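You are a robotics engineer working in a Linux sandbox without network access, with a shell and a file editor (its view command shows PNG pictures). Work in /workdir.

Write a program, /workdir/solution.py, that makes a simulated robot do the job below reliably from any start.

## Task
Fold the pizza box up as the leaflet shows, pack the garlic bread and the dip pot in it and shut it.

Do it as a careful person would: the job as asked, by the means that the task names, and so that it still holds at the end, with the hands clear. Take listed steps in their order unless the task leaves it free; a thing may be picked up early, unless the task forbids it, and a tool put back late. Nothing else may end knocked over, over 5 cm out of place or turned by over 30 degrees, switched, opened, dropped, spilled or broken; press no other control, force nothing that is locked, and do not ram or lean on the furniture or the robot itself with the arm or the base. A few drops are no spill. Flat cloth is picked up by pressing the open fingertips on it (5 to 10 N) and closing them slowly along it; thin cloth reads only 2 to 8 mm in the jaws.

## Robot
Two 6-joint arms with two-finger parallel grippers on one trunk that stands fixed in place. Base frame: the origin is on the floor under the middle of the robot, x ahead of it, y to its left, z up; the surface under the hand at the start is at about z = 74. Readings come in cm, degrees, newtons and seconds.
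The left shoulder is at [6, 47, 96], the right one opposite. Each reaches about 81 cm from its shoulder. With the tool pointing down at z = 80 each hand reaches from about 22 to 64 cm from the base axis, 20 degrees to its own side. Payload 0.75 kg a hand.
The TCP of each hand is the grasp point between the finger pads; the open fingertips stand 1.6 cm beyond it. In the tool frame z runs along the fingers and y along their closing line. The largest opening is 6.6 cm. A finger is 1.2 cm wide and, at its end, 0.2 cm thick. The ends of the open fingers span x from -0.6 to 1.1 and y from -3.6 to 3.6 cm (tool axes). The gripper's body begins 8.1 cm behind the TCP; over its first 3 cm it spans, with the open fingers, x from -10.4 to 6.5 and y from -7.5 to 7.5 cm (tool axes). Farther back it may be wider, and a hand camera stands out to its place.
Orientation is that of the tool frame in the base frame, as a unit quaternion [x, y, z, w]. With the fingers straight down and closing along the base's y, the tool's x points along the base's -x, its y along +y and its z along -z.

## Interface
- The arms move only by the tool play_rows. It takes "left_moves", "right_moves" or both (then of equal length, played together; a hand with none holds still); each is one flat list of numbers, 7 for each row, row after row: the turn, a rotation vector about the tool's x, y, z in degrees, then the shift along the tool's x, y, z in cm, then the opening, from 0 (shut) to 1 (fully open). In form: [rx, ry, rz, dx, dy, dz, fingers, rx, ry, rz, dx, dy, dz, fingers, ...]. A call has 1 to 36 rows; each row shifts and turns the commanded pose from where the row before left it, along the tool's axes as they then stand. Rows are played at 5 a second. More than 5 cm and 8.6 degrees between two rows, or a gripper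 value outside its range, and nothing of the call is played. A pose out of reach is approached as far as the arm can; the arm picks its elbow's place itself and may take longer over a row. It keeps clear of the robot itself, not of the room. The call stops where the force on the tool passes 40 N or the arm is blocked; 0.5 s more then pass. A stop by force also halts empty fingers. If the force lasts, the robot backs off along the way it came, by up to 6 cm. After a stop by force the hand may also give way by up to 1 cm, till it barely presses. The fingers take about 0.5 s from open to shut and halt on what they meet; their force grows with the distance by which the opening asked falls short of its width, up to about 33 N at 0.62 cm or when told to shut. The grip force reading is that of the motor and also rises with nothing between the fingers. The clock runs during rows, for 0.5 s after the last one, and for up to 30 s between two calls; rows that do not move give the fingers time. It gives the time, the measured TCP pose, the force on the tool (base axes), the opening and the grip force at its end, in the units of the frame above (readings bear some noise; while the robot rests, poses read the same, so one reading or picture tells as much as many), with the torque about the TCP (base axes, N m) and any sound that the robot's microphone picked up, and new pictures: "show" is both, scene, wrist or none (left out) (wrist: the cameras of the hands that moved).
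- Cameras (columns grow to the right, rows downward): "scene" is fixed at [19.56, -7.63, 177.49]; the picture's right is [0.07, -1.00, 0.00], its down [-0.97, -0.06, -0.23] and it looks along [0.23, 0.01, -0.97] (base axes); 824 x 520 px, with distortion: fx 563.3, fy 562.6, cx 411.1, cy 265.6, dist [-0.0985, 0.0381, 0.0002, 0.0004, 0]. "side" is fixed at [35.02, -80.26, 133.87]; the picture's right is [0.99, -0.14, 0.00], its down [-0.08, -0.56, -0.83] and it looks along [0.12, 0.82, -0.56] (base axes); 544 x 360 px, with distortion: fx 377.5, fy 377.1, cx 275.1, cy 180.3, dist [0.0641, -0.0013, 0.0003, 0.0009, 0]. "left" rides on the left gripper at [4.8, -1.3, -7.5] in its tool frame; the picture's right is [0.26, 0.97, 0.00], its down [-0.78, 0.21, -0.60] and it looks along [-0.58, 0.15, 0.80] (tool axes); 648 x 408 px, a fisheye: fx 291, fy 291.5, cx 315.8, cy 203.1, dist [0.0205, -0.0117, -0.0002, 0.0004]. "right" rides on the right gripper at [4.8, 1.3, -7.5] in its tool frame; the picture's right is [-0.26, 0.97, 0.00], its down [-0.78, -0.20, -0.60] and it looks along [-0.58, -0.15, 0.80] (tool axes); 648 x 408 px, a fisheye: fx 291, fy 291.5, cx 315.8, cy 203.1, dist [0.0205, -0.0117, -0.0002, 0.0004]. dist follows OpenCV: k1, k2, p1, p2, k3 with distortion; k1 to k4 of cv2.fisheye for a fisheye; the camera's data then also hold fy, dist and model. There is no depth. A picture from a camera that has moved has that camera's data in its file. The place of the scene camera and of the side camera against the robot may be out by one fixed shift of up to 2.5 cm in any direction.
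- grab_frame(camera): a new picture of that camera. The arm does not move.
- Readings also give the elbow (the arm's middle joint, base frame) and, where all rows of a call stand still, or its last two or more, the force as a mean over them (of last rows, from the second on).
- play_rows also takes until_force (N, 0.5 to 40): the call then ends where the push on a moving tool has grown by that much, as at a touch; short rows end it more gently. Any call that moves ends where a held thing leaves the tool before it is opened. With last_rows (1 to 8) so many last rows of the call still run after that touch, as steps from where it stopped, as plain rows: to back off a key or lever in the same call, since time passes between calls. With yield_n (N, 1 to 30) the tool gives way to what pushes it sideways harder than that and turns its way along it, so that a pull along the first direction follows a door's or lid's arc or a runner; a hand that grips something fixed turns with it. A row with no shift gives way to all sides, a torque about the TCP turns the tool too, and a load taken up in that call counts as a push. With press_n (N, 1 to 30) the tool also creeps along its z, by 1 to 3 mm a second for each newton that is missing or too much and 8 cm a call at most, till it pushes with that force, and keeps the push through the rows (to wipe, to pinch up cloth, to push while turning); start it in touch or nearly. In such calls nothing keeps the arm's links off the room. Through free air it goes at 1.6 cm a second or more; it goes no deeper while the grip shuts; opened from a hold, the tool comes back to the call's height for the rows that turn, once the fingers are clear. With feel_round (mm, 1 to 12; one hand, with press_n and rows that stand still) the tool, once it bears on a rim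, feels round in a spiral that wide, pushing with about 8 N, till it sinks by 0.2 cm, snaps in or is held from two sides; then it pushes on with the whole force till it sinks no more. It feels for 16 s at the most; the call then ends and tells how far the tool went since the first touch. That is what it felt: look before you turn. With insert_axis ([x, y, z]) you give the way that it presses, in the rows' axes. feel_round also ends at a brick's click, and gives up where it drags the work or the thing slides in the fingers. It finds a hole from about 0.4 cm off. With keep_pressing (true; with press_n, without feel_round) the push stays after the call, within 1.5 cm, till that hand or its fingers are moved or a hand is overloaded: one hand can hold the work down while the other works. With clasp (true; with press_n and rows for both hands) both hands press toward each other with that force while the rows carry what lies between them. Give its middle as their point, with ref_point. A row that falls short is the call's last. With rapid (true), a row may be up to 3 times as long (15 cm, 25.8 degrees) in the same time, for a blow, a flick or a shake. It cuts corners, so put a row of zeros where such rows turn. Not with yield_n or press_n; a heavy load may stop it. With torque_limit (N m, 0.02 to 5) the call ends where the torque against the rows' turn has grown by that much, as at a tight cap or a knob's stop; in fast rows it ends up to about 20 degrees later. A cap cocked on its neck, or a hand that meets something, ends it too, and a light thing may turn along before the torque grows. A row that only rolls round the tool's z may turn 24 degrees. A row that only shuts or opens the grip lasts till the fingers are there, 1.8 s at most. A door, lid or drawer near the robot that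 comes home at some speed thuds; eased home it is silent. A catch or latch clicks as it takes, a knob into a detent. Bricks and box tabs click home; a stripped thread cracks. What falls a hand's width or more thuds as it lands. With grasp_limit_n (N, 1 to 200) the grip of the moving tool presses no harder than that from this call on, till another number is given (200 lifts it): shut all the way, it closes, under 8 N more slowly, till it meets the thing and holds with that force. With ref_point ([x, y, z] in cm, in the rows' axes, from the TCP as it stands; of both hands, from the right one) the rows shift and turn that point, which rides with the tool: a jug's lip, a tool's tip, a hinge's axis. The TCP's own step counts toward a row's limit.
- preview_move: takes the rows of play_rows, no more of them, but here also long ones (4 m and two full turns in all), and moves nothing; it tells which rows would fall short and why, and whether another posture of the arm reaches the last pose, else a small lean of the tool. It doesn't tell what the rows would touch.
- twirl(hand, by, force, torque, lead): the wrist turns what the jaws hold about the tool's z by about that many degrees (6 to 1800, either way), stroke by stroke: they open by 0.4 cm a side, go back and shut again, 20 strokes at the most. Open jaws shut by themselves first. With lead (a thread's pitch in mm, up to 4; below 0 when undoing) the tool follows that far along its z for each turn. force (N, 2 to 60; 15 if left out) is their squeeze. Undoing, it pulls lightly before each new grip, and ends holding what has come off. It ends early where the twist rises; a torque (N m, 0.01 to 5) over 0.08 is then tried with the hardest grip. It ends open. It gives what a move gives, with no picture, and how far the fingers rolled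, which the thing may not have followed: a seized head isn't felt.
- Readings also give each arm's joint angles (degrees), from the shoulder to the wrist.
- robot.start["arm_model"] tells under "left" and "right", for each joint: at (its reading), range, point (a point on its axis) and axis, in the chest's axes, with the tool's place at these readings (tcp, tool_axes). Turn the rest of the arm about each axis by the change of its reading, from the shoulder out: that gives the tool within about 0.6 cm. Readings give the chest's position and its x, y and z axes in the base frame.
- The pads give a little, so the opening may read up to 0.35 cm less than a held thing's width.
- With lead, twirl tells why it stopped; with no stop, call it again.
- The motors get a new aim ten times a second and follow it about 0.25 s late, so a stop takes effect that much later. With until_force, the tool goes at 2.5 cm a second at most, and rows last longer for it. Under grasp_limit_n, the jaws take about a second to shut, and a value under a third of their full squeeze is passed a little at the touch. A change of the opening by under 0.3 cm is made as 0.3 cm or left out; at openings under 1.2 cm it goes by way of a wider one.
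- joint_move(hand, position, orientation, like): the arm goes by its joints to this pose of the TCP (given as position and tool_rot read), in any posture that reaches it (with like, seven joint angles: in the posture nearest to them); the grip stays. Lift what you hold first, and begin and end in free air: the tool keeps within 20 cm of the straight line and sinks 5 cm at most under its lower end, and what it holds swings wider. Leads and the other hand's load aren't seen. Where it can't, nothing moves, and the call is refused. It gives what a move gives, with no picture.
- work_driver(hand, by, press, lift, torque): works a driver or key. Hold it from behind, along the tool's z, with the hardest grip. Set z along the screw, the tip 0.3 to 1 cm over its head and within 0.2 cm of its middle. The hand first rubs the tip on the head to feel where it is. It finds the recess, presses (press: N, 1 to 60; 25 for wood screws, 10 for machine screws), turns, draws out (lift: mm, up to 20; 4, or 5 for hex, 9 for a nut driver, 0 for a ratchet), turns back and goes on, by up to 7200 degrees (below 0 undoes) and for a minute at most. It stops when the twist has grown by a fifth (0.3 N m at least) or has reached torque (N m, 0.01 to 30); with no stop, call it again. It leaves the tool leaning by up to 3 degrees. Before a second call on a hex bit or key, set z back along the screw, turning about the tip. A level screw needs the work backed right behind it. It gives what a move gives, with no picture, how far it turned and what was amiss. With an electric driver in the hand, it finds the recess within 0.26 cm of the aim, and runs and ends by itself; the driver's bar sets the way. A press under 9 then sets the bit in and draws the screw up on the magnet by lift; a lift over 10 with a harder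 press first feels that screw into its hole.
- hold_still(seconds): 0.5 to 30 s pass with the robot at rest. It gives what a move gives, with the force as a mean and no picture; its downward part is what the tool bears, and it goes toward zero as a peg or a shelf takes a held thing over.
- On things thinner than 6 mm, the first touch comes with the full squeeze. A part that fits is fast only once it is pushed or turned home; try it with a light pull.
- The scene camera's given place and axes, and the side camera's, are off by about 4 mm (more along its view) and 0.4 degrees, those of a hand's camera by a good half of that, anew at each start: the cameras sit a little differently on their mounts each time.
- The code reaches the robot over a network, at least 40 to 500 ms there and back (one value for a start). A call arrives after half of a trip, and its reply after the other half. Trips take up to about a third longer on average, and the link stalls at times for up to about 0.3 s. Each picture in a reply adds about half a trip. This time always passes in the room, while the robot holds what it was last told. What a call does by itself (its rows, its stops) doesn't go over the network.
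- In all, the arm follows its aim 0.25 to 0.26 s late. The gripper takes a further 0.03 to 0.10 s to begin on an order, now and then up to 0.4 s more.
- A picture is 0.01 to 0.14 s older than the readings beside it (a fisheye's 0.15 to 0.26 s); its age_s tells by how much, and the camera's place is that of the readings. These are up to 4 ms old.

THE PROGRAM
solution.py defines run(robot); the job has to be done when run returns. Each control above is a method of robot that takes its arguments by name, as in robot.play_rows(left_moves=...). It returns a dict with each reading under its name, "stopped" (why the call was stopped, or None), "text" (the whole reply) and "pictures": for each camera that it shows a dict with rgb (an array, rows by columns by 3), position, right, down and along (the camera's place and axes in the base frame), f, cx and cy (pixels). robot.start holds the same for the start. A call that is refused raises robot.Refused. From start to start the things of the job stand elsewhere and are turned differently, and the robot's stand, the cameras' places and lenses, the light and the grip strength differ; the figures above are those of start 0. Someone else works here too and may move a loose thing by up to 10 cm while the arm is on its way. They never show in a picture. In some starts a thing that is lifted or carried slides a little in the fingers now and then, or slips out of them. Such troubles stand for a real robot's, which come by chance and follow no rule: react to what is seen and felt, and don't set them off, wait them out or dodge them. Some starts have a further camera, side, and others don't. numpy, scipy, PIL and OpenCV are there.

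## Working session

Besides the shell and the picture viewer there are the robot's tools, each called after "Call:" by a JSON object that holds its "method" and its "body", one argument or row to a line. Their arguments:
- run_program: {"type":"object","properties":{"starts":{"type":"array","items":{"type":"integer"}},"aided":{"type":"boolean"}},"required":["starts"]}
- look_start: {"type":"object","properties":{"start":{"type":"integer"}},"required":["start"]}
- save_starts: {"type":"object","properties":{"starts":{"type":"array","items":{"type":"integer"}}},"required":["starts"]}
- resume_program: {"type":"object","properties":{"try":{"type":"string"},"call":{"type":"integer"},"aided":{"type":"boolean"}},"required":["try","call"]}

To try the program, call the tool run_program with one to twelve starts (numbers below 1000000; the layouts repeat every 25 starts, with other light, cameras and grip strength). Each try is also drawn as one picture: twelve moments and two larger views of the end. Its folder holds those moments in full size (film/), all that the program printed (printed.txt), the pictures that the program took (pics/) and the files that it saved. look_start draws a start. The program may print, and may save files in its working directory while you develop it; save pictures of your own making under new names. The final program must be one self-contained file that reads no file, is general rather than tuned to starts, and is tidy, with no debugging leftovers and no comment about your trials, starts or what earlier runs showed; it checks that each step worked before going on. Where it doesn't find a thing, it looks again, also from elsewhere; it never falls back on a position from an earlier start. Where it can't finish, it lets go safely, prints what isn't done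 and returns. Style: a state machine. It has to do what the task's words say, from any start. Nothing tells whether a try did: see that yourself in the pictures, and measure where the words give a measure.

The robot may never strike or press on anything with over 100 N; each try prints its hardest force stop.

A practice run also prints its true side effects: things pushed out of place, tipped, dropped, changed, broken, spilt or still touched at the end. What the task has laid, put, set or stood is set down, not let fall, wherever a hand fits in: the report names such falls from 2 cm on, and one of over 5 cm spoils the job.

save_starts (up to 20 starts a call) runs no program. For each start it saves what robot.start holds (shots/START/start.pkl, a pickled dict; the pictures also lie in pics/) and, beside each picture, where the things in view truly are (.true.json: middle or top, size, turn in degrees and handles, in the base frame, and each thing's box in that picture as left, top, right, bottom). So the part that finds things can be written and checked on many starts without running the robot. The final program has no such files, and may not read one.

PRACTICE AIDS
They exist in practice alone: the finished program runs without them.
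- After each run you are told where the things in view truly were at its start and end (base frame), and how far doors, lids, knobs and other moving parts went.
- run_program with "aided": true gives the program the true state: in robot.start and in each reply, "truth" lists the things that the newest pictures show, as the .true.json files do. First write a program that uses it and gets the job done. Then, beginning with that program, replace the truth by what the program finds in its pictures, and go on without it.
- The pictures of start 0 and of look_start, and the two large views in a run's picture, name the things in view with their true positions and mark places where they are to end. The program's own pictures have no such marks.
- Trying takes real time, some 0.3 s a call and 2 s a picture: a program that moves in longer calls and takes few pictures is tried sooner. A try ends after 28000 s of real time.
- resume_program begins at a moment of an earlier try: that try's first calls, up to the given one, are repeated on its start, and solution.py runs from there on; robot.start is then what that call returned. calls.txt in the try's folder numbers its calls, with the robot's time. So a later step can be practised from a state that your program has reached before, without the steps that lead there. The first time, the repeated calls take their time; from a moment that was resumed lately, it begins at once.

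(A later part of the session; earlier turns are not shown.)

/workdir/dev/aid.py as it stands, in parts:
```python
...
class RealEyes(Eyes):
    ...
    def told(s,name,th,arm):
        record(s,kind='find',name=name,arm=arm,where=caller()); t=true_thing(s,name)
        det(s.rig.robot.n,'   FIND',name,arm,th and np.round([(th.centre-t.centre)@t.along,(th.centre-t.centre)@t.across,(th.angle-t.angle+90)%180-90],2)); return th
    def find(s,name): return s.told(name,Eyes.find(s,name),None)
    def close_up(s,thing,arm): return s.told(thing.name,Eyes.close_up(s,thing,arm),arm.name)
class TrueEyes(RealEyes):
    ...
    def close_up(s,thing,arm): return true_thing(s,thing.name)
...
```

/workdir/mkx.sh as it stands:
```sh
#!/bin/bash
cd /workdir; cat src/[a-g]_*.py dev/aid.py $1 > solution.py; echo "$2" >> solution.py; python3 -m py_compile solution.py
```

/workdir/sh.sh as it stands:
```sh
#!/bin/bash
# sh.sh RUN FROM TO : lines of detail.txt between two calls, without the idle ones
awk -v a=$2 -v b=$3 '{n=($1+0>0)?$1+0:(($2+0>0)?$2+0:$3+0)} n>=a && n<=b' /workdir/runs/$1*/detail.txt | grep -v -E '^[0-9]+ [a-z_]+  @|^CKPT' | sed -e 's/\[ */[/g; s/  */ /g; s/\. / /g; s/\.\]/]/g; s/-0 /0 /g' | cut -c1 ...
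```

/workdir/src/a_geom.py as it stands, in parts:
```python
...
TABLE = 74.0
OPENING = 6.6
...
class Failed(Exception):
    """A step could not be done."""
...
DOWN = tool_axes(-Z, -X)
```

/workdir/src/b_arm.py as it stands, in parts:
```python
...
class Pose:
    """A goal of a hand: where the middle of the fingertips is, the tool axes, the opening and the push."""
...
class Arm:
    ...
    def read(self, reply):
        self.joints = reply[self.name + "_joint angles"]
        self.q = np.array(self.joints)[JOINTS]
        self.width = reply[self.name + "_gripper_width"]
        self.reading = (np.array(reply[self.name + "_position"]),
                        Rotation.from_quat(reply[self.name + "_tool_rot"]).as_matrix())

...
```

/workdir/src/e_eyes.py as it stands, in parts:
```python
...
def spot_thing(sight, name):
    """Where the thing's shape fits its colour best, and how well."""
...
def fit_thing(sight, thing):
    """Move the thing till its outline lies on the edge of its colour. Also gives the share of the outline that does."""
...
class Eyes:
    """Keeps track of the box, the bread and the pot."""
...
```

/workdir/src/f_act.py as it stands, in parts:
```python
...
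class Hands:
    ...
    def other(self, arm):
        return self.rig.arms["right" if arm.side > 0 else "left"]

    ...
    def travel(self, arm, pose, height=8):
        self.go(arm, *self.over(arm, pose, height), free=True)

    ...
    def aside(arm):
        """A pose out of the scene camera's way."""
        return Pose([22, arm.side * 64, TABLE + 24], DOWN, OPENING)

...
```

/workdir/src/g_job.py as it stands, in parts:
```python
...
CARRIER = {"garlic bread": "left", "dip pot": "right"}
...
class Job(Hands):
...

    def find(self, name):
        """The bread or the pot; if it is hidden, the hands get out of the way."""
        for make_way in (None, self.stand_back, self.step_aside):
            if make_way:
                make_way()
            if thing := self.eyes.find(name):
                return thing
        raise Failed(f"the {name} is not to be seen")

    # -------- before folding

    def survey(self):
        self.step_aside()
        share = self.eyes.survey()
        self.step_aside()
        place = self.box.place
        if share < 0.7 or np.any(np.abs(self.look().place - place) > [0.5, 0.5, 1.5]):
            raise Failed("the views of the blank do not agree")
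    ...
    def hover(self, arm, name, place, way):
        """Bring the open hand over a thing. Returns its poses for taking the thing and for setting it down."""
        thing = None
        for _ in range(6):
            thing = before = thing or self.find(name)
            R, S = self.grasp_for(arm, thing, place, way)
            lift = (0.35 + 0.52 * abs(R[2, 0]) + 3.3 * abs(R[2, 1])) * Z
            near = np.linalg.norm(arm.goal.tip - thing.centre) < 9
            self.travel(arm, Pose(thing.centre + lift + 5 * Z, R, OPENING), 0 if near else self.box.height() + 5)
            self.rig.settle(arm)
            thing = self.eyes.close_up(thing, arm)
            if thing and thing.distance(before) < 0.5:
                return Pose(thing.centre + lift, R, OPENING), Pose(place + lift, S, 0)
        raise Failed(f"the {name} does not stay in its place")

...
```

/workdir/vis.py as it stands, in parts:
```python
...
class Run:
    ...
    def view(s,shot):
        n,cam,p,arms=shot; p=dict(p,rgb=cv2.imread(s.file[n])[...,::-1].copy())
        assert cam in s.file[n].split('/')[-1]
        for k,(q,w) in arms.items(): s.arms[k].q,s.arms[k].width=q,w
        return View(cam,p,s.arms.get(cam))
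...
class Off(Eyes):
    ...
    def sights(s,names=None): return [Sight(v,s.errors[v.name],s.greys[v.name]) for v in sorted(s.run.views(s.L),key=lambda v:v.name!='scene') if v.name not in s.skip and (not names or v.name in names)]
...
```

```bash
cd /workdir && python3 - <<'EOF'
import cv2,numpy as np
a=cv2.imread('runs/129_start8/pics/683_scene.png'); b=cv2.imread('runs/129_start8/pics/684_side.png')
b=cv2.resize(b,None,fx=520/360,fy=520/360)
cv2.imwrite('/tmp/v.png',np.hstack([a,b]))
EOF
sed -n '/^class View/,/^class /p' src/c_see.py; sed -n '/^class Sight/,/^class /p' src/e_eyes.py | head -70
```

```text
class View:
    """A picture with the pose that the robot gives for it."""

    def __init__(self, name, picture, arm):
        self.name, self.arm, self.rgb = name, arm, picture["rgb"]
        data = {key: picture[key] for key in ("f", "fy", "cx", "cy", "dist", "model")}
        axes = np.stack([picture["right"], picture["down"], picture["along"]], 1)
        self.given = Camera(data, np.array(picture["position"], float), Rotation.from_matrix(axes).as_matrix())
        if arm:
            self.q, self.width = arm.q, arm.width
            p, R = arm.kin.pose(arm.q)
            self.mount = Camera(data, (self.given.position - p) @ R, R.T @ self.given.axes)
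        self.smooth = cv2.GaussianBlur(self.rgb.astype(np.float32), (0, 0), 0.8)
        self.balance(np.ones(3))

    def balance(self, grey):
        """How bright, brown and green each pixel is, given the colour of something grey."""
        self.grey = grey / grey.mean()
        red, green, blue = cv2.split(self.smooth / self.grey.astype(np.float32))
        self.light = red + green + blue
        self.brown, self.green = (red - blue) / (self.light + 20), (green - red) / (self.light + 20)

    def camera(self, error):
        """The true camera; error is its shift and turn, followed for a hand camera by the joint offsets."""
        if not self.arm:
            return self.given.moved(error[:3], error[3:6])
        p, R = self.arm.kin.pose(self.q + error[6:])
        mount = self.mount.moved(error[:3], error[3:6])
        return Camera(mount.data, p + R @ mount.position, R @ mount.axes)

    def table_colour(self, camera, centre):
        """Median colour of the bare table round a place."""
        x, y = np.meshgrid(np.arange(-10, 22, 1.0), np.arange(-45, 45, 1.0))
        pixels = camera.project(np.stack([centre[0] + x, centre[1] + y, np.full(x.shape, TABLE)], -1).reshape(-1, 3))
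        colours = np.stack([sample(self.smooth[..., c], pixels) for c in range(3)], 1)
        light = colours.sum(1)
        if np.count_nonzero(light > 30) < 100:
            return np.ones(3)
        colours = colours[light > 0.55 * np.percentile(light[light > 30], 80)]
        warmth = (colours[:, 0] - colours[:, 2]) / colours.sum(1)
        return np.median(colours[warmth < np.percentile(warmth, 10) + 0.04], 0)


# ---------------------------------------------------------------- the flat blank and calibration

CARD = 0.3
HALF_OUTLINE = [(0, -19.97), (3.3, -19.97), (3.4, -20.27), (6.9, -20.27), (7.0, -19.97), (8.65, -19.97), (8.8, -15.3),
                (9.4, -15.35), (13.0, -15.35), (13.85, -13.5), (14.04, -9.3), (14.04, 9.3), (13.85, 13.1), (13.0, 14.95),
                (9.4, 14.95), (9.0, 15.2), (10.9, 16.3), (12.84, 19.7), (12.84, 30.65), (8.8, 32.25), (8.75, 32.87),
                (8.14, 32.87), (7.24, 37.02), (0, 37.02)]
OUTLINE = np.array(HALF_OUTLINE + [(-u, v) for u, v in HALF_OUTLINE[::-1]], float)


def edge_points(polygon, spacing):
    """Points along the longer edges of an anticlockwise polygon, with their outward normals."""
    points, normals = [], []
    for a, b in zip(polygon, np.roll(polygon, -1, 0)):
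        length = np.linalg.norm(b - a)
        if length > 1.5:
            d = (b - a) / length
            for s in np.arange(0.4, length - 0.39, spacing):
                points.append([*(a + s * d), 0])
                normals.append([d[1], -d[0], 0])
    return np.array(points), np.array(normals)


OUTLINE_POINTS, OUTLINE_NORMALS = edge_points(OUTLINE, 0.6)


def on_table(place, points):
    """Points of the blank in the base frame; place is its x, y and turn."""
    return points @ turn(Z * place[2]).T + [place[0], place[1], TABLE]


def table_map(camera, layer, cell, height=TABLE + CARD):
    """A layer of a picture laid on the table top. Rows run along x from 0, columns along y from -80."""
    x, y = np.meshgrid(np.arange(0, 90, cell), np.arange(-80, 80, cell), indexing="ij")
    pixels = camera.project(np.stack([x, y, np.full(x.shape, height)], -1)).astype(np.float32)
    return cv2.remap(layer, pixels[..., 0], pixels[..., 1], cv2.INTER_LINEAR)


def match_blank(view, camera, turns, near=None):
    """Where the blank's shape fits the brown of a picture best: its place and the fit."""
    cell, half = 0.5, 84
    lit = view.light > 0.4 * np.percentile(view.light, 75)
    evidence = table_map(camera, (np.clip((view.brown - 0.1) / 0.06, -1, 1) * lit).astype(np.float32), cell)
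    evidence = np.pad(evidence, half)
    if near is not None:
        i, j = int(near[0] / cell), int((near[1] + 80) / cell)
        corner = np.maximum([i - 10, j - 10], 0)
        evidence = evidence[corner[0]:i + 11 + 2 * half, corner[1]:j + 11 + 2 * half]
    else:
        corner = np.zeros(2)
    best = (-np.inf, None)
    for angle in turns:
        shape = np.zeros((2 * half + 1, 2 * half + 1), np.uint8)
        corners = OUTLINE @ turn(Z * angle)[:2, :2].T / cell + half
        cv2.fillPoly(shape, [np.round(corners[:, ::-1] * 16).astype(np.int32)], 1, shift=4)
        pattern = 2.0 * shape.astype(np.float32) - cv2.dilate(shape, np.ones((11, 11), np.uint8))
        _, score, _, (j, i) = cv2.minMaxLoc(cv2.matchTemplate(evidence, pattern, cv2.TM_CCORR))
        if score / np.abs(pattern).sum() > best[0]:
            best = (score / np.abs(pattern).sum(), np.array([(i + corner[0]) * cell, (j + corner[1]) * cell - 80, angle]))
    return best[1], best[0]


def outline_edges(view, camera, place, reach):
    """Points of the blank's outline, with the pixels and normals of the edges found near them."""
    points, outwards = on_table(place, OUTLINE_POINTS), OUTLINE_NORMALS @ turn(Z * place[2]).T
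    lift = np.outer(((camera.position - points) * outwards).sum(1) < 0, Z) * CARD
    at, n = camera.normals(points + lift, np.cross(Z, outwards), outwards)
    offsets = np.arange(-reach - 4, reach + 4.01, 0.5)
    line = at[:, None] + offsets[None, :, None] * n[:, None]
    brown, light = sample(view.brown, line), sample(view.light, line)
    response = brown[:, 5:-11] - brown[:, 11:-5]
    response[(light[:, 16:] < 0.55 * light[:, :-16]) | (brown[:, :-16] < 0.09)] = 0
    offset, height, inside = peaks(response, offsets[8:-8])
    good = inside & (height > 0.05)
    return (OUTLINE_POINTS + lift)[good], (at + offset[:, None] * n)[good], n[good]


def edge_misfit(camera, points, pixels, normals):
    return ((camera.project(points) - pixels) * normals).sum(1)


def finger_outline(width):
    """Points, tangents and outward directions of the edges near the fingertips, in tool axes."""
    rows = []
    for s in (1, -1):
        for t in np.linspace(0.3, 2.0, 6):
            rows.append(([0.1 + 0.3 * t, s * width / 2, TIP[2]], X, Z))
            rows.append(([-0.16 - 0.2 * t, s * width / 2, 1.6 - t], [-0.2, 0, -1], -X))
            rows.append(([0.88 + 0.21 * t, s * (width / 2 + 0.15 + 0.41 * t), 1.6 - t], [0.21, s * 0.41, -1], X))
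    return [np.array(column, float) for column in zip(*rows)]


def finger_edges(view, error, reach):
    points, tangents, outwards = finger_outline(view.width)
    at, n = view.mount.moved(error[:3], error[3:6]).normals(points, tangents, outwards)
    offsets = np.arange(-reach - 1, reach + 1.01, 0.25)
    light = sample(view.light, at[:, None] + offsets[None, :, None] * n[:, None])
    offset, height, good = peaks(light[:, 8:] - light[:, :-8], offsets[4:-4])
    good &= height > 25
    return points[good], (at + offset[:, None] * n)[good], n[good]


def align_view(view, camera, place):
    """The outline's edges in one view, found by shifting and turning that view's camera alone."""
    seen, _ = match_blank(view, camera, place[2] + np.arange(-9, 9.1, 1.5), near=place)
    x = np.zeros(6)
    for reach in (16, 10, 6, 3):
        points, pixels, normals = outline_edges(view, camera.moved(x[:3], x[3:]), seen, reach)
        world = on_table(seen, points)
        x = least_squares(lambda x: np.r_[edge_misfit(camera.moved(x[:3], x[3:]), world, pixels, normals), x[:3], x[3:] / 3],
                          x, loss="cauchy", f_scale=max(0.7, reach / 6), max_nfev=15).x
    return points, pixels, normals


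SPREAD = {"hand": np.r_[[0.25] * 3, [0.25] * 3, 0.6, 0.4, 0.4, 1.5, 0.8, 3.0], "fixed": np.r_[[1.5] * 3, [0.4] * 3]}


def calibrate(views, place):
    """Find the blank's place and each camera's errors together, from views of the flat blank.

    Returns the place, the errors by camera and the share of the edges that fit."""
    spread = {v.name: SPREAD["hand" if v.arm else "fixed"] for v in views}
    ends = np.cumsum([3] + [len(s) for s in spread.values()])
    slots = {name: slice(a, b) for name, a, b in zip(spread, ends, ends[1:])}
    x = np.r_[place, np.zeros(ends[-1] - 3)]
    for reach in (None, 6, 3, 3):
        if reach:
            edges = [outline_edges(v, v.camera(x[slots[v.name]]), x[:3], reach) for v in views]
        else:
            edges = [align_view(v, v.camera(x[slots[v.name]]), place) for v in views]
        fingers = [(v, finger_edges(v, x[slots[v.name]], reach or 14)) for v in views if v.arm and v.width > 6]

        def misfit(x):
            parts = [edge_misfit(v.camera(x[slots[v.name]]), on_table(x[:3], e[0]), *e[1:]) for v, e in zip(views, edges)]
            parts += [edge_misfit(v.mount.moved(*x[slots[v.name]][:6].reshape(2, 3)), *e) for v, e in fingers]
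            return np.concatenate(parts)

        def cost(x):
            e, scale = misfit(x), 1.0 if reach else 3.0
            soft = np.sign(e) * scale * np.sqrt(np.log1p((e / scale) ** 2))
            return np.r_[soft / 3, x[3:] / np.concatenate(list(spread.values()))]

        x = least_squares(cost, x, max_nfev=12).x
    return x[:3], {name: x[slot] for name, slot in slots.items()}, np.mean(np.abs(misfit(x)) < 1.2)


class Sight:
    """A view made ready for comparing with a box: what is card, what is not, and what the robot hides."""

    def __init__(self, view, error, grey):
        view.balance(grey)
        self.view, self.camera = view, view.camera(error)
        own = self.fingers(view, error) if view.arm else np.zeros(view.light.shape, bool)
        brown = (view.brown > 0.14) & ~own
        self.level = np.percentile(view.light[brown if brown.sum() > 2000 else ~own], 70)
        light = view.light / self.level
        dark = own | (light < 0.13) | ((light < 0.45) & (view.brown < 0.08) & (view.green < 0.07))
        self.clear = 1 - cv2.dilate(cv2.morphologyEx(dark.astype(np.uint8), cv2.MORPH_OPEN, np.ones((4, 4))), np.ones((4, 4))).astype(np.float32)
        shade = np.log(light + 0.1).astype(np.float32)
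        self.layers = np.dstack([shade, view.brown, self.clear, self.flutes(shade)]).astype(np.float32)
        self.card = cv2.resize(np.clip((view.brown - 0.1) / 0.04, -1, 1) * self.clear, None, fx=0.5, fy=0.5, interpolation=cv2.INTER_AREA)
        self.weight = 0.4 if view.arm else 1.0

    @staticmethod
    def flutes(shade):
        """How much the picture changes in all directions, as it does on the cut edge of corrugated card."""
        gx, gy = cv2.Sobel(shade, -1, 1, 0, scale=1 / 8), cv2.Sobel(shade, -1, 0, 1, scale=1 / 8)
        a, b, c = (cv2.GaussianBlur(product, (0, 0), 1.5) for product in (gx * gx, gx * gy, gy * gy))
        return np.sqrt(np.maximum(0, (a + c) / 2 - np.hypot((a - c) / 2, b)))

    @staticmethod
    def fingers(view, error):
        """Where a hand camera sees its own fingers."""
        mask = np.zeros(view.light.shape, np.uint8)
        sections = ((1.7, -0.15, 0.85, 0.1), (-1.4, -1.0, 1.5, 1.4), (-3.3, -1.4, 1.8, 2.4), (-3.75, -1.5, 0.9, 3.6),
                    (-4.65, -1.8, 2.7, 2.7), (-7.6, -1.6, 2.0, 2.5))
        for side, (a, b) in itertools.product((1, -1), zip(sections, sections[1:])):
            corners = np.array([(x, side * (view.width / 2 + y), z) for z, low, high, thick in (a, b)
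                                for x in (low, high) for y in (0, thick)])
            points = corners[:, None] + np.linspace(0, 1, 5)[:, None, None, None] * (corners - corners[:, None])
            pixels = view.mount.moved(error[:3], error[3:6]).project(points.reshape(-1, 3))
            cv2.fillConvexPoly(mask, cv2.convexHull(np.round(pixels).astype(np.int32)), 1)
        return cv2.dilate(mask, np.ones((5, 5))) > 0

    def silhouette(self, solid, camera):
        mask = np.zeros(self.card.shape, np.uint8)
        pixels = np.round(np.clip(camera.project(solid.points), -2000, 2000) * 8 - 4).astype(np.int32)
        for outline in np.split(pixels, PANEL_STARTS):
            cv2.fillPoly(mask, [outline], 1, shift=4)
        return mask

    def overlap(self, mask):
        """How much more card than other things the outline holds."""
        return 4 * self.weight ** 2 * cv2.mean(self.card, mask)[0] * cv2.countNonZero(mask)

    def edges(self, solid, camera, mask, slack, chosen=True):
        """The visible edge points, and the signs of an edge in the picture on a line across each.

        Gives their numbers, faces, pixels, normals and weights, the step between samples, and the signs' strengths."""
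        index = np.flatnonzero(solid.sharp & chosen)
        sight = camera.position - solid.points[index]
        distance = np.linalg.norm(sight, axis=1)
        front, facing = (np.einsum("ij,ij->i", sight, way[index]) / distance for way in (solid.normals, solid.outs))
        cut = np.flatnonzero((facing > 0.6) & ~EDGE_CREASE[index] & (not self.view.arm))
        order = np.r_[np.arange(len(index)), cut]
        face = np.r_[np.sign(front) * np.where(facing > 0, -CARD, CARD) / 2, 0 * cut]
        points = solid.points[index[order]] + face[:, None] * solid.normals[index[order]]
        at = camera.project(points)
        keep = (remap(self.clear, at[None])[0] > 0.99) & ~solid.hides(camera.position, points, EDGE_PANEL[index[order]])
        if not keep.any():
            return None
        order, face, points, at = order[keep], face[keep], points[keep], at[keep]
        index, scale = index[order], camera.data["f"] / distance[order]
        run = camera.project(points + 0.1 * solid.tangents[index]) - at
        length = np.linalg.norm(run, axis=1) + 1e-9
        normal = np.c_[run[:, 1], -run[:, 0]] / length[:, None]
```

View /tmp/v.png

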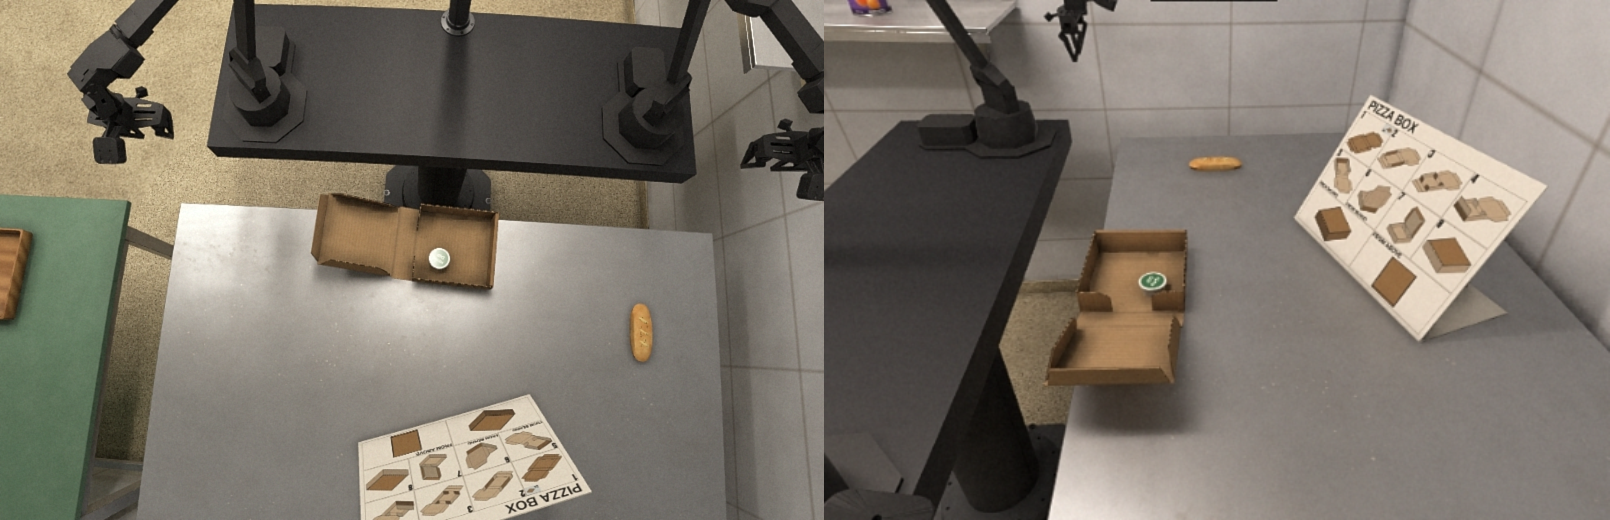

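```bash
cd /workdir && sed -n 1,60p vis.py; grep -n "SHAPES\|LOOKOUTS" -A3 src/e_eyes.py | head -30; ls shots | wc -l; cat o22.py | head -40
```

```text
"""exec me: sources + loaders for logged looks"""
import pickle,glob,sys,time
for f in sorted(glob.glob('/workdir/src/[a-e]_*.py')): exec(compile(open(f).read(),f,'exec'))
import common
from common import sheet,label,gam
np.set_printoptions(precision=1,suppress=True,linewidth=200)
class Run:
    def __init__(s,name):
        s.dir=glob.glob(f'/workdir/runs/{name}*')[0]; s.looks=[]
        with open(s.dir+'/looks.pkl','rb') as f:
            while True:
                try: s.looks.append(pickle.load(f))
                except EOFError: break
        files=sorted((f for f in glob.glob(s.dir+'/pics/*.png') if '/000_' not in f),key=lambda f:int(f.split('/')[-1].split('_')[0])); ns=[x[0] for L in s.looks for x in L['shots']]; s.file=dict(zip(ns,files))
        S=common.start(0); s.arms={n:Arm(n,S) for n in HANDS}
        ck=glob.glob(s.dir+'/ck_*.pkl')
        class U(pickle.Unpickler):
            def persistent_load(u,i): return (lambda n:object.__new__(globals().get(n) or type(n,(),{}))) if i=='make' else None
        job=U(open(ck[0],'rb')).load()[2]
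        for n in HANDS: s.arms[n].kin=job.rig.arms[n].kin
    def view(s,shot):
        n,cam,p,arms=shot; p=dict(p,rgb=cv2.imread(s.file[n])[...,::-1].copy())
        assert cam in s.file[n].split('/')[-1]
        for k,(q,w) in arms.items(): s.arms[k].q,s.arms[k].width=q,w
        return View(cam,p,s.arms.get(cam))
    def views(s,L):
        for k in HANDS: s.arms[k].offset=L['errors'][k][6:]
        return [s.view(x) for x in L['shots']]
    def at(s,n): return min(s.looks,key=lambda L:abs(L['n']-n))
def draw(view,cam,box,scale=1,colour=(0,255,255)):
    im=cv2.resize(gam(view.rgb,.8),None,fx=scale,fy=scale,interpolation=cv2.INTER_CUBIC)
    for n in PANELS:
        c=box.corners(n)
        for a,b in zip(c,np.roll(c,-1,0)):
            for p in cam.project(a+np.linspace(0,1,max(2,int(np.linalg.norm(b-a)*1.5)))[:,None]*(b-a)):
                if abs(p).max()<2000: cv2.circle(im,tuple(np.round((p+.5)*scale-.5).astype(int)),1,colour,-1)
    return im
class Off(Eyes):
    def __init__(s,run):
        s.fixed=['scene','side']; s.run=run; L=run.looks[0]; g={}
        for v in run.views(L): g.setdefault(v.name,[]).append((lambda c:c/c.mean())(v.table_colour(v.given,L['place'] if v.arm else (42,0))))
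        s.greys={k:np.median(x,0) for k,x in g.items()}; s.errors=L['errors']; s.skip=()
    def sights(s,names=None): return [Sight(v,s.errors[v.name],s.greys[v.name]) for v in sorted(s.run.views(s.L),key=lambda v:v.name!='scene') if v.name not in s.skip and (not names or v.name in names)]
    def do(s,L,prior=None):
        s.L=L; s.box=prior or Box(*L['prior']); s.doubt=L['doubt']; return s.look(triples(L,s.box))
def short(k): return ''.join(w[0] for w in k.split()) if ' ' in k else k

LIKELY={('side',0,30):8,('side',0,110):88,('ear',-60,5):-33,('ear',-50,110):86,('front',0,20):6,('top',0,60):35,('top',0,100):72,('front',0,25):8,('front',0,22):8,('front',0,70):50,
 ('front',35,95):90,('top',60,105):85,('inner',0,105):95,('back',0,22):2,('lid',0,22):2,('back',0,70):30,('lid',0,35):8,('wing',0,90):45,('back',0,25):3,('wing',20,125):93,
 ('back',80,95):89,('lid',55,85):64,('back',78,95):88,('lid',70,97):88,('flap',20,105):88,('back',20,95):88,('lid',20,100):94,('flap',20,100):85}
def triples(L,box):
    R={}
    for k,v in L['ranges'].items():
        if len(v)==3: R[k]=v; continue
        m=LIKELY.get((k.split()[-1],*v),np.clip(box.angles[k],*v))
        if k=='flap' and v==(-10,85) and L['true'][1][k]>20: m=57
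        R[k]=(v[0],m,v[1])
    return R
276:SHAPES = {"garlic bread": (14.2, 5.4, 2.8, 0.9), "dip pot": (4.3, 4.3, 2.0, 2.25)}
277-# Where the left hand looks at the flat blank from: fingertips (y from the blank's middle), the tool's z and x.
278:LOOKOUTS = (((36, 20, 26), (0, -0.1, -1), (-1, -0.2, 0)), ((34, 16, 16), (0, -0.6, -1), (-1, 0.5, 0)),
279-            ((32, 17, 20), (0.1, -0.7, -1), (-0.2, 1, 0)), ((42, 22, 14), (0.2, -0.3, -1), (0.6, 1, 0)),
280-            ((30, 24, 22), (0.4, -0.2, -1), (-1, 1, 0)))
281-
--
288:        self.length, self.width, self.squareness, self.level = SHAPES[name]
289-        self.along, self.across, _ = turn(Z * angle).T
290-
291-    def ends(self):
--
316:    evidence = table_map(sight.camera, evidence, cell, TABLE + SHAPES[name][3])
317-    best = (-np.inf, None)
318-    for angle in range(0, 180, 6) if name == "garlic bread" else (0,):
319-        shape = np.zeros((2 * half + 1, 2 * half + 1), np.uint8)
--
371:        for tip, z, x in LOOKOUTS:
372-            paths = {}
373-            for arm in self.rig.arms.values():
374-                mirror = np.array([1, arm.side, 1])
40
exec(open('vis.py').read())
ims=[]
for spec in sys.argv[1].split(','):
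    name,n=spec.split('/'); r=Run(name); e=Off(r); e.L=L=min((L for L in r.looks if L['kind']=='find'),key=lambda L:abs(L['n']-int(n)))
    s=e.sights()[0]; t=L['truth'][L['name']]; th=Thing(L['name'],np.r_[np.array(t['centre'][:2])+L['shift'],t['foot_top_z'][0]],t['yaw']); g,fit=spot_thing(s,L['name']); h,share=fit_thing(s,g)
    k=1 if s.view.arm else 4; mid=s.camera.project(th.centre); M=np.array([[k,0,200-k*mid[0]],[0,k,150-k*mid[1]]])
    a=gam(s.view.rgb,.8).copy(); a[s.clear<.5]//=2
    for im in (a,cv2.cvtColor(np.clip(128+40*tint(s.view,th.name),0,255).astype(np.uint8),cv2.COLOR_GRAY2RGB)):
        im=cv2.warpAffine(im,M,(400,340),flags=cv2.INTER_CUBIC)
        for x,c in ((th,(0,255,255)),(h,(255,0,255))):
            for p in s.camera.project(x.outline()): cv2.circle(im,tuple(np.round(M@[*p,1]).astype(int)),1,c,-1)
        ims.append(label(im,spec))
sheet(ims,4)
```

```bash
cd /workdir && cat > ef.py <<'EOF'
exec(open('vis.py').read())
# fit values of spot_thing on all logged finds, per camera, with error from truth
for name in sys.argv[1:]:
    r=Run(name); e=Off(r); out=[]
    for L in r.looks:
        if L['kind']!='find' or L['n']>575 and '129_start8' in name: continue
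        e.L=L; t=L['truth'][L['name']]; c=np.array(t['centre'][:2])+L['shift']
        for s in e.sights():
            g,fit=spot_thing(s,L['name']); h,share=fit_thing(s,g); d=np.linalg.norm(g.centre[:2]-c)
            out.append(f"{L['name'][0]}{s.view.name[:2]}{fit:.2f}/{share:.1f}"+('' if d<1 else f'X{d:.0f}'))
    print(name,*out)
EOF
python3 ef.py 129_start8 129_start10 129_start12 129_start17 122_start3 122_start4 122_start5 122_start6 122_start7 122_start9 120_start0 120_start1 120_start2
```

```text
129_start8 gsc0.68/0.9 gsc0.68/0.9 gle0.69/1.0 dsc0.72/1.0 dsc0.73/1.0 dri0.63/1.0 dsc0.71/0.9 dsc0.71/0.9 dri0.60/1.0 dsc0.18/0.0X41 dsi0.55/0.6 dsc0.18/0.0X41 dsi0.55/0.6 dsc0.17/0.0X44 dsi0.58/0.6 dsc0.18/0.0X17 dsi0.55/0.6 dsc0.17/0.0X27 dsi0.54/0.5 dsc0.17/0.0X27 dsi0.58/0.6
129_start10 gsc0.71/1.0 gsc0.71/1.0 gle0.68/1.0 dsc0.71/0.9 dsc0.72/0.9 dri0.66/1.0 dsc0.72/1.0 dsc0.73/1.0 dri0.71/1.0 dsc0.62/0.6 gsc0.76/0.9 gsc0.76/0.9 gle0.60/1.0 gsc0.79/0.6
129_start12 gsc0.75/1.0 gsc0.75/1.0 gle0.66/1.0 gle0.65/1.0 dsc0.68/1.0 dsc0.68/1.0 dri0.68/1.0 dsc0.67/0.8 dsc0.67/0.8 dri0.67/1.0 dsc0.64/1.0 gsc0.74/1.0 gsc0.74/1.0 gle0.60/1.0 gsc0.83/0.6
129_start17 gsc0.77/1.0 gsc0.77/1.0 gle0.57/0.9 gle0.59/0.9 dsc0.75/1.0 dsc0.75/1.0 dri0.69/1.0 dsc0.74/1.0 dsc0.74/1.0 dri0.57/1.0 dsc0.71/1.0 gsc0.75/1.0 gsc0.75/1.0 gle0.54/0.8X2 gle0.62/0.8 gle0.53/0.8X1 gle0.64/0.8 gle0.59/0.9 gsc0.83/0.8
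122_start3 gsc0.78/1.0 gsc0.78/1.0 gle0.65/1.0 dsc0.69/1.0 dsc0.69/1.0 dri0.71/1.0 dri0.66/1.0 dsc0.67/0.8 dsc0.68/0.8 dri0.47/0.8X1 dri0.69/1.0 dsc0.65/1.0 gsc0.75/1.0 gsc0.75/1.0 gle0.57/0.9 gsc0.81/0.6
122_start4 gsc0.70/1.0 gsc0.70/0.9 gle0.63/1.0 dsc0.72/0.9 dsc0.73/0.9 dsc0.73/0.9 dri0.73/1.0 dsc0.72/1.0 gsc0.73/0.9 gsc0.73/0.9 gle0.60/1.0 gsc0.79/0.6
122_start5 gsc0.71/1.0 gsc0.72/1.0 gle0.57/1.0 dsc0.70/1.0 dsc0.70/1.0 dri0.70/1.0 dsc0.70/0.7 dsc0.70/0.7 dri0.62/1.0 dri0.67/1.0 dsc0.68/1.0 gsc0.73/1.0 gsc0.73/1.0 gle0.60/1.0 gsc0.84/0.5
122_start6 gsc0.70/1.0 gsc0.71/1.0 gle0.66/1.0 gle0.62/1.0 dsc0.71/1.0 dsc0.71/1.0 dri0.69/1.0 dsc0.71/1.0 dsc0.72/1.0 dri0.73/0.9 dsc0.67/1.0 gsc0.72/0.9 gsc0.72/0.9 gle0.61/1.0 gsc0.84/0.7
122_start7 gsc0.74/0.9 gsc0.74/0.9 gle0.64/1.0 dsc0.70/1.0 dsc0.70/1.0 dri0.65/1.0 dsc0.73/1.0 dsc0.73/1.0 dri0.57/1.0 dsc0.70/1.0 gsc0.76/0.9 gsc0.76/0.9 gle0.58/1.0 gsc0.84/0.6
122_start9 gsc0.74/0.9 dsc0.69/0.9 dsc0.69/0.9 dri0.65/1.0 dsc0.69/0.8 dsc0.69/0.8 dri0.70/1.0 dsc0.69/1.0 gsc0.74/0.9 gsc0.74/0.9 gle0.62/1.0 gsc0.84/0.5
120_start0 gsc0.77/1.0 gsc0.78/1.0 gle0.65/1.0 dsc0.71/1.0 dsc0.73/1.0 dsc0.72/1.0 dri0.60/1.0 dsc0.71/1.0 gsc0.76/0.9 gsc0.77/1.0 gle0.56/0.8 gsc0.85/0.8
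120_start1 gsc0.67/1.0 gsc0.67/1.0 gle0.67/1.0 dsc0.71/1.0 dsc0.71/1.0 dri0.60/1.0 dsc0.75/1.0 dsc0.75/1.0 dri0.68/1.0 dri0.68/1.0 dsc0.70/1.0 gsc0.72/1.0 gsc0.72/1.0 gle0.81/0.7 gsc0.36/0.3X6 gsi0.38/0.2X67 gsc0.73/1.0 gle0.53/1.0 gle0.58/1.0 gle0.56/1.0 gsc0.80/0.7
120_start2 gsc0.71/1.0 gsc0.71/1.0 gle0.63/1.0 dsc0.68/1.0 dsc0.67/1.0 dri0.58/0.9 dsc0.66/0.8 dsc0.66/0.8 dri0.66/1.0 dsc0.62/1.0 gsc0.71/0.9 gsc0.71/1.0 gle0.63/1.0 gsc0.85/0.8
```

```bash
cd /workdir && python3 - <<'EOF'
s=open('src/e_eyes.py').read()
a=s.index("    def find(self, name):"); b=s.index("    def close_up(")
s=s[:a]+'''    def find(self, name, arm=None):
        """The bread or the pot as a fixed camera sees it, or that of an arm; or None."""
        for camera in [arm.name] if arm else self.fixed:
            sight, = self.sights([camera])
            thing, fit = spot_thing(sight, name)
            if fit > (0.6 if name == "garlic bread" and camera == "side" else 0.48):
                fitted, share = fit_thing(sight, thing)
                if share > 0.75 or not arm:
                    return fitted if share > 0.75 else thing
        return None

'''+s[b:]
open('src/e_eyes.py','w').write(s)
s=open('src/g_job.py').read()
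old=s[s.index('        """The bread or the pot; if it is hidden'):s.index('    # -------- before folding')]
new='''        """The bread or the pot. If it is hidden, the hands get out of the way; if it glares, they look for it themselves."""
        for make_way in (None, self.stand_back, self.step_aside):
            if make_way:
                make_way()
            if thing := self.eyes.find(name):
                return thing
        carrier = self.rig.arms[CARRIER[name]]
        for arm in (carrier, self.other(carrier)):
            for x, y in ((28, 38), (25, 10), (38, 24)):
                self.travel(arm, Pose([x, arm.side * y, TABLE + 24], DOWN, OPENING), 24)
                if thing := self.eyes.find(name, arm):
                    return thing
            self.travel(arm, self.aside(arm), 24)
        raise Failed(f"the {name} is not to be seen")

'''
s=s.replace(old,new)
s=s.replace('''        thing = None
        for _ in range(6):
            thing = before = thing or self.find(name)''','''        thing = unconfirmed = None
        for _ in range(6):
            thing = before = thing or self.find(name)''')
s=s.replace('''            thing = self.eyes.close_up(thing, arm)
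''','''            thing = self.eyes.close_up(thing, arm) or unconfirmed
            unconfirmed = None if thing else before
''')
open('src/g_job.py','w').write(s)
s=open('dev/aid.py').read()
s=s.replace("def find(s,name): return s.told(name,Eyes.find(s,name),None)","def find(s,name,arm=None): return s.told(name,Eyes.find(s,name,arm),arm and arm.name)")
open('dev/aid.py','w').write(s)
EOF
sed -n '/def hover/,/def carry/p' src/g_job.py; ./sh.sh 129_start10 567 660
```

```text
    def hover(self, arm, name, place, way):
        """Bring the open hand over a thing. Returns its poses for taking the thing and for setting it down."""
        thing = unconfirmed = None
        for _ in range(6):
            thing = before = thing or self.find(name)
            R, S = self.grasp_for(arm, thing, place, way)
            lift = (0.35 + 0.52 * abs(R[2, 0]) + 3.3 * abs(R[2, 1])) * Z
            near = np.linalg.norm(arm.goal.tip - thing.centre) < 9
            self.travel(arm, Pose(thing.centre + lift + 5 * Z, R, OPENING), 0 if near else self.box.height() + 5)
            self.rig.settle(arm)
            thing = self.eyes.close_up(thing, arm) or unconfirmed
            unconfirmed = None if thing else before
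            if thing and thing.distance(before) < 0.5:
                return Pose(thing.centre + lift, R, OPENING), Pose(place + lift, S, 0)
        raise Failed(f"the {name} does not stay in its place")

    def carry(self, name, place, way, route=()):
567 FIND garlic bread None [-0.2 -0.2 3 ]
571 LOOK lower_lid [-0.08 0.01 0.5] 
573 lower_lid r[0 0 -0.1] F12 d39p44 @38.0,-1.6,3
575 lower_lid l[-0.2 0.2 -0.3] F12 d30p50 @38.0,-1.6,3
577 lower_lid l[0 0.1 0.3] F15 d42p28 back=90 lid=61 nbe=90 fbe=90 @38.0,-1.7,3
579 tuck l[0 0.1 0.2] F15 d42p28 lid=65 @38.0,-1.7,3
583 LOOK tuck [-0.16 -0.02 0.0] 
585 tuck r[0 0.3 0.1] F19 d42p41 back=85 lid=75 flap=86 @38.0,-1.3,3
586 tuck r[-0.6 0.8 0.6] F10 d41p38 l[-0.1 0.6 -0.7] F17 d43p27 back=88 lid=89 flap=32 @37.7,-0.9,2
587 tuck l[-0.2 0.5 -0.6] F22 d43p27 flap=27 @37.7,-0.9,2
588 tuck r[-0.3 -0.2 -0.2] F16 d39p39 back=90 lid=87 flap=31 @37.7,-0.9,2
592 LOOK tuck [-0.02 -0.02 -0.1] 
594 tuck l[-0.2 0 0 ] F17 d41p28 back=85 lid=74 flap=46 @37.7,-0.9,2
598 LOOK tuck [-0.16 0.00 0.1] 
603 tuck r[-0.2 0.3 0.3] F16 d41p38 flap=102 @37.6,-0.4,1
604 tuck r[-0.3 0.2 0.3] F10 d41p35 l[0 0.4 0.6] F33 d42p28 inner=88 back=89 lid=78 flap=94 @37.6,0.0,1
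605 tuck l[0 0.5 0.4] F8 d42p28 @37.6,0.0,1
606 tuck r[-0.2 0 0 ] F16 d39p37 flap=91 @37.6,0.0,1
610 LOOK tuck [-0.15 -0.02 0.6] flap=91-11
611 tuck r[0 -0.1 -0.1] F14 d45p45 lid=79 @37.6,0.0,1
 STOP 612 stopped in row 6 (right hand): the force on the tool passed its limit at 52 N (the readings are from after the
614 tuck r[0 0 0] F5 d45p41 l[0 0 0] F9 d42p28 top=95 inner=84 back=86 lid=81 flap=88 @37.9,0.3,2
617 withdraw l[-0.4 -0.3 -0.2] F15 d40p33 @37.9,0.2,2
618 withdraw r[-0.4 0.1 -0.1] F14 d44p47 @37.9,0.2,2
623 LOOK look_again [-0.18 -0.01 0.3] flap=88-7
627 LOOK lower_lid [-0.18 -0.00 0.3] flap=88-8
629 lower_lid r[0.1 -0.1 0 ] F12 d39p43 @37.9,0.2,2
631 lower_lid l[-0.4 0.3 -0.3] F16 d44p30 @37.9,0.2,2
632 lower_lid l[-0.3 0.2 -0.2] F14 d40p29 @37.9,0.2,2
634 tuck l[-0.3 0.3 -0.4] F15 d41p28 @37.9,0.2,2
638 LOOK tuck [-0.16 0.00 -0.0] flap=88-10
641 tuck r[-0.3 0.5 0.4] F17 d42p36 flap=103 @37.9,0.7,2
642 tuck r[-0.3 0.4 0.1] F6 d42p36 l[-0.2 0.3 -0.4] F19 d42p28 lid=90 flap=89 @37.9,0.9,2
643 tuck l[-0.4 0.4 -1 ] F11 d42p28 back=88 lid=94 flap=85 @37.8,1.0,2
644 tuck r[-0.4 0.2 0 ] F16 d40p37 @37.8,1.0,2
648 LOOK tuck [-0.11 0.03 0.6] lid=94-5 flap=86-19
649 tuck r[-0.1 -0.1 -0.3] F15 d46p46 @37.8,1.0,2
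650 tuck r[-0.2 -0.3 -0.6] F7 d46p39 l[-0.6 0 -0.3] F21 d41p28 @37.8,1.0,2
651 tuck r[-0.1 -0.3 -0.5] F15 d45p39 @37.8,1.0,2
653 tuck l[-0.2 -0.3 0 ] F15 d41p30 @37.8,1.0,2
654 tuck r[-0.2 0 -0.1] F9 d46p43 @37.8,1.0,2
660 LOOK shut [-0.09 0.03 0.6] lid=94-4 flap=85-11
```

```bash
cd /workdir && for d in runs/113_* runs/120_* runs/122_* runs/129_*; do echo -n "$(basename $d): "; awk '/ tuck r.* l\[/{f=1} f&&c<4{print; c++}' $d/detail.txt | grep -v -E "^[0-9]+ tuck  @" | sed -e 's/\[ */[/g; s/  */ /g; s/ d[0-9]*p[0-9]*//g; s/tuck //; s/^[0-9]* //; s/ F[0-9]*//g' | head -2 | tr '\n' '|'; echo; done | cut -c1-200; for d in runs/12[29]_*; do grep "LOOK tuck" $d/detail.txt | sed -n 2p | cut -c1-100; done
```

```text
113_start11: 
113_start13: r[-0.3 0.7 0.3] l[-0. 0.1 -0.4] back=86 lid=83 flap=102 @38.4,-1.2,4|l[0. 0.1 -0.3] @38.4,-1.2,4|
113_start14: 
113_start16: 
120_start0: r[-0.4 0.5 0.4] l[0.4 0.3 -0.1] lid=85 flap=103 @38.2,-1.1,3|l[0.5 0.3 -0.1] back=87 @38.2,-1.1,3|
120_start1: r[-0.3 0.5 0.4] l[0.1 0.1 -0.2] lid=84 flap=110 @38.5,-1.8,3|l[0.1 0.1 -0.2] @38.5,-1.8,3|
120_start2: 
122_start3: r[-0.2 0.3 0.2] l[0.2 0.1 0.1] back=87 lid=85 flap=115 @38.1,-1.6,2|l[0.2 0.2 -0.1] flap=112 @38.1,-1.5,2|
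122_start4: r[-0.3 0.4 0.3] l[0.2 0.1 -0.1] back=87 lid=85 @38.4,-1.3,3|l[0.2 0.2 -0.3] lid=89 flap=89 @38.4,-1.1,3|
122_start5: r[-0.2 0.4 0.1] l[0.1 0.1 -0. ] lid=85 flap=98 @38.2,-2.0,3|l[0.1 0.1 -0. ] @38.2,-2.0,3|
122_start6: r[-0.3 0.9 0.8] l[0. 0.5 -0.6] back=88 lid=89 flap=34 @38.6,-1.6,3|l[0.1 0.4 -0.5] flap=30 @38.6,-1.6,3|
122_start7: r[-0.3 1. 0.7] l[0.1 0.5 -0.7] back=90 lid=87 flap=30 @39.1,-0.9,3|l[0.1 0.4 -0.7] flap=26 @39.1,-0.9,3|
122_start9: r[-0.3 0.4 0. ] l[-0.1 0.2 -0.3] back=87 lid=87 flap=93 @38.5,-2.0,2|l[-0.2 0.2 -0.9] lid=94 flap=85 @38.4,-1.9,2|
129_start10: r[-0.6 0.8 0.6] l[-0.1 0.6 -0.7] back=88 lid=89 flap=32 @37.7,-0.9,2|l[-0.2 0.5 -0.6] flap=27 @37.7,-0.9,2|
129_start12: 
129_start17: r[-0.2 0.4 0.4] l[0. 0.2 -0.3] lid=85 flap=99 @38.5,-1.6,3|l[-0.1 0.2 -0.4] flap=98 @38.5,-1.6,3|
129_start8: 
1704    LOOK tuck [0.06 0.01 0.7] inner=87+9 flap=91-14
768    LOOK tuck [-0.02 -0.02 0.1] flap=85-16
1163    LOOK tuck [0.03 0.01 0.0] inner=84+13 lid=94-4 flap=85-20
860    LOOK tuck [0.08 0.12 0.3] inner=88+7 flap=32+3
1003    LOOK tuck [-0.01 -0.02 0.5] inner=89+7 flap=26+10
685    LOOK tuck [0.04 0.05 0.1] inner=88+7 lid=94-4 flap=85-14
592    LOOK tuck [-0.02 -0.02 -0.1] 
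593    LOOK tuck [0.12 0.05 0.4] front=89-6 flap=29+4
638    LOOK tuck [0.04 -0.05 0.3] inner=87+11 back=88+8 lid=94-10 flap=85-13
```

```bash
cd /workdir && for d in 122_start6 122_start7 129_start12 122_start5 129_start17 122_start9 120_start2 122_start4; do echo "== $d"; ./sh.sh $d 1 9999 | grep -E "tuck|lower_lid .*lid=" | sed -e 's/ d[0-9]*p[0-9]*//g; s/^[0-9]* //' | awk '/LOOK/{n++} {print} n==4{exit} /^tuck r.* l\[/{m++} m==2{exit}' | grep -E "=" | cut -c1-120; done
```

```text
== 122_start6
lower_lid l[0.3 0.1 0.3] F15 back=90 lid=62 nbe=90 fbe=90 @38.8,-2.2,3
tuck l[0.3 0.1 0.4] F15 lid=64 @38.8,-2.2,3
LOOK tuck [-0.04 0.03 0.4] inner=88+7 flap=57-3
tuck r[0.1 0.1 0.2] F18 back=85 lid=74 flap=87 @38.8,-2.0,4
tuck r[-0.3 0.9 0.8] F9 l[0 0.5 -0.6] F17 back=88 lid=89 flap=34 @38.6,-1.6,3
tuck l[0.1 0.4 -0.5] F17 flap=30 @38.6,-1.6,3
tuck r[0 -0.1 -0.2] F16 back=90 lid=87 flap=31 @38.6,-1.6,3
LOOK tuck [0.08 0.12 0.3] inner=88+7 flap=32+3
tuck l[-0.1 -0.1 0.2] F17 back=86 lid=74 flap=46 @38.6,-1.6,3
LOOK tuck [0.07 0.06 0.1] inner=88+7 flap=46+4
tuck r[0 0.5 0.4] F17 flap=107 @38.6,-1.4,3
tuck r[-0.1 0.3 0.2] F7 l[0.1 0.2 0 ] F21 back=87 lid=87 flap=102 nw=98 @38.7,-1.2,3
== 122_start7
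lower_lid l[0.3 0.2 0.3] F14 back=90 lid=61 nbe=90 @39.2,-1.6,3
tuck l[0.4 0.2 0.2] F13 lid=64 @39.2,-1.6,3
LOOK tuck [-0.04 -0.06 0.7] inner=89+7
tuck lid=65 @39.2,-1.6,3
tuck r[0 0.3 0.1] F20 back=85 lid=75 flap=86 @39.2,-1.1,3
tuck r[-0.3 1 0.7] F9 l[0.1 0.5 -0.7] F17 back=90 lid=87 flap=30 @39.1,-0.9,3
tuck l[0.1 0.4 -0.7] F20 flap=26 @39.1,-0.9,3
LOOK tuck [-0.01 -0.02 0.5] inner=89+7 flap=26+10
tuck l[0 -0.1 -0.2] F17 back=88 lid=75 flap=42 @39.0,-0.9,3
LOOK tuck [-0.01 -0.02 0.4] inner=89+7 flap=42+7
tuck r[0 0.1 0.4] F21 back=86 lid=81 flap=87 @39.1,-0.4,3
tuck r[0.2 0.1 0.8] F16 l[0.6 0.4 0.4] F31 back=90 lid=77 flap=89 @39.2,-0.2,3
== 129_start12
lower_lid r[0.2 -0.1 -0.1] F17 back=90 lid=68 fbe=90 @38.6,2.2,176
tuck r[0.2 0 -0.2] F16 lid=70 @38.6,2.2,176
LOOK tuck [-0.02 0.03 0.5] front=89-6
tuck l[0 0.3 0.2] F19 back=86 lid=79 flap=81 @38.6,1.8,177
tuck l[-0.1 0.9 0.6] F9 r[0.1 0.3 -0.6] F20 back=89 lid=88 flap=33 @38.5,1.6,176
tuck r[0.1 0.2 -0.4] F24 back=90 flap=29 @38.5,1.6,176
LOOK tuck [0.12 0.05 0.4] front=89-6 flap=29+4
tuck r[0.1 -0.1 0.1] F18 back=86 lid=76 flap=45 @38.5,1.6,176
LOOK tuck [0.09 0.05 0.6] front=89-6
tuck l[-0.1 0.6 0.2] F18 flap=107 @38.5,1.3,177
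tuck l[-0.3 0.4 0 ] F5 r[0.4 0.1 0.2] F30 back=87 lid=86 @38.5,1.3,177
tuck r[0.2 0.3 0 ] F16 flap=100 @38.4,1.1,176
tuck l[0 0.1 0 ] F17 lid=87 flap=90 @38.4,1.1,177
LOOK tuck [0.07 -0.03 -0.4] flap=90+7
== 122_start5
lower_lid l[0.1 -0.2 0.6] F16 back=90 lid=62 fbe=90 @38.3,-2.3,3
tuck l[0.1 -0.2 0.4] F17 lid=66 @38.3,-2.3,3
LOOK tuck [-0.06 0.07 0.2] inner=84+13
tuck r[-0.1 0.3 0 ] F18 back=87 lid=72 flap=107 @38.3,-2.2,3
tuck r[-0.2 0.4 0.1] F6 l[0.1 0.1 0 ] F22 lid=85 flap=98 @38.2,-2.0,3
tuck r[-0.1 0 -0.1] F17 lid=94 flap=85 @38.1,-1.9,3
LOOK tuck [0.03 0.01 0.0] inner=84+13 lid=94-4 flap=85-20
tuck r[-0.3 -0.3 -0.7] F9 l[0 0.1 -0.2] F16 back=88 @38.1,-1.9,3
== 129_start17
lower_lid l[0 -0.1 0.1] F14 back=90 lid=62 fbe=90 @38.6,-1.9,3
tuck l[0 -0.1 0.1] F14 lid=65 @38.6,-1.9,3
LOOK tuck [0.00 -0.12 0.4] inner=87+11 lid=65+3
tuck r[0 0.3 0.1] F15 back=86 lid=71 flap=111 @38.6,-1.9,3
tuck r[-0.2 0.4 0.4] F6 l[0 0.2 -0.3] F18 lid=85 flap=99 @38.5,-1.6,3
tuck l[-0.1 0.2 -0.4] F22 flap=98 @38.5,-1.6,3
tuck r[0.1 0 -0.2] F15 lid=94 flap=85 @38.4,-1.3,3
LOOK tuck [0.04 -0.05 0.3] inner=87+11 back=88+8 lid=94-10 flap=85-13
tuck r[0.2 0 -0.1] F16 back=88 @38.4,-1.3,3
== 122_start9
lower_lid l[-0.1 -0.2 0.1] F14 back=90 lid=65 nbe=90 fbe=90 @38.5,-2.4,3
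tuck l[-0.2 -0.2 0.1] F14 lid=68 @38.5,-2.4,3
LOOK tuck [-0.00 -0.03 -0.4] inner=88+7
tuck lid=70 @38.5,-2.4,3
tuck r[-0.1 0.3 0.1] F16 back=86 lid=77 flap=99 @38.6,-2.2,3
tuck r[-0.3 0.4 0 ] F6 l[-0.1 0.2 -0.3] F20 back=87 lid=87 flap=93 @38.5,-2.0,2
tuck l[-0.2 0.2 -0.9] F13 lid=94 flap=85 @38.4,-1.9,2
LOOK tuck [0.04 0.05 0.1] inner=88+7 lid=94-4 flap=85-14
tuck r[-0.3 -0.2 -0.6] F9 l[-0.4 -0.1 -0.2] F16 back=89 lid=93 flap=86 @38.4,-2.0,2
== 120_start2
lower_lid r[0.2 0.1 0.2] F15 back=90 lid=64 @39.1,1.3,175
tuck r[0.3 0.1 0.1] F16 lid=67 @39.1,1.3,175
tuck l[0.4 0.4 0.4] F22 back=86 lid=77 flap=87 @39.1,0.7,175
tuck l[-0.1 1.1 0.7] F10 r[0.1 0.4 -0.6] F18 back=90 lid=87 flap=29 @39.0,0.5,175
tuck r[0.1 0.4 -0.5] F20 flap=23 @39.0,0.5,175
LOOK tuck [0.10 -0.05 0.5] flap=22+10
tuck r[0 0.2 -0.1] F19 back=86 lid=76 flap=39 @39.0,0.6,175
tuck l[0.2 0.3 0.3] F18 flap=100 @39.0,0.1,175
tuck l[0.1 0.2 0.1] F8 r[0.4 0.3 0 ] F21 back=87 lid=89 flap=90 @39.1,0.1,175
LOOK tuck [0.13 -0.12 0.1] flap=90-17
== 122_start4
lower_lid l[0.2 -0.4 0.4] F16 back=90 lid=63 nbe=90 fbe=90 @38.5,-1.5,4
tuck l[0.2 -0.4 0.3] F15 lid=67 @38.5,-1.5,4
tuck r[0 0.2 0.2] F20 back=85 lid=74 flap=100 @38.6,-1.6,3
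tuck r[-0.3 0.4 0.3] F6 l[0.2 0.1 -0.1] F18 back=87 lid=85 @38.4,-1.3,3
tuck l[0.2 0.2 -0.3] F18 lid=89 flap=89 @38.4,-1.1,3
tuck r[-0.1 0.1 -0.2] F18 lid=94 flap=85 @38.2,-1.0,3
LOOK tuck [-0.02 -0.02 0.1] flap=85-16
tuck r[-0.1 -0.2 0.1] F17 back=88 @38.2,-1.0,3
```

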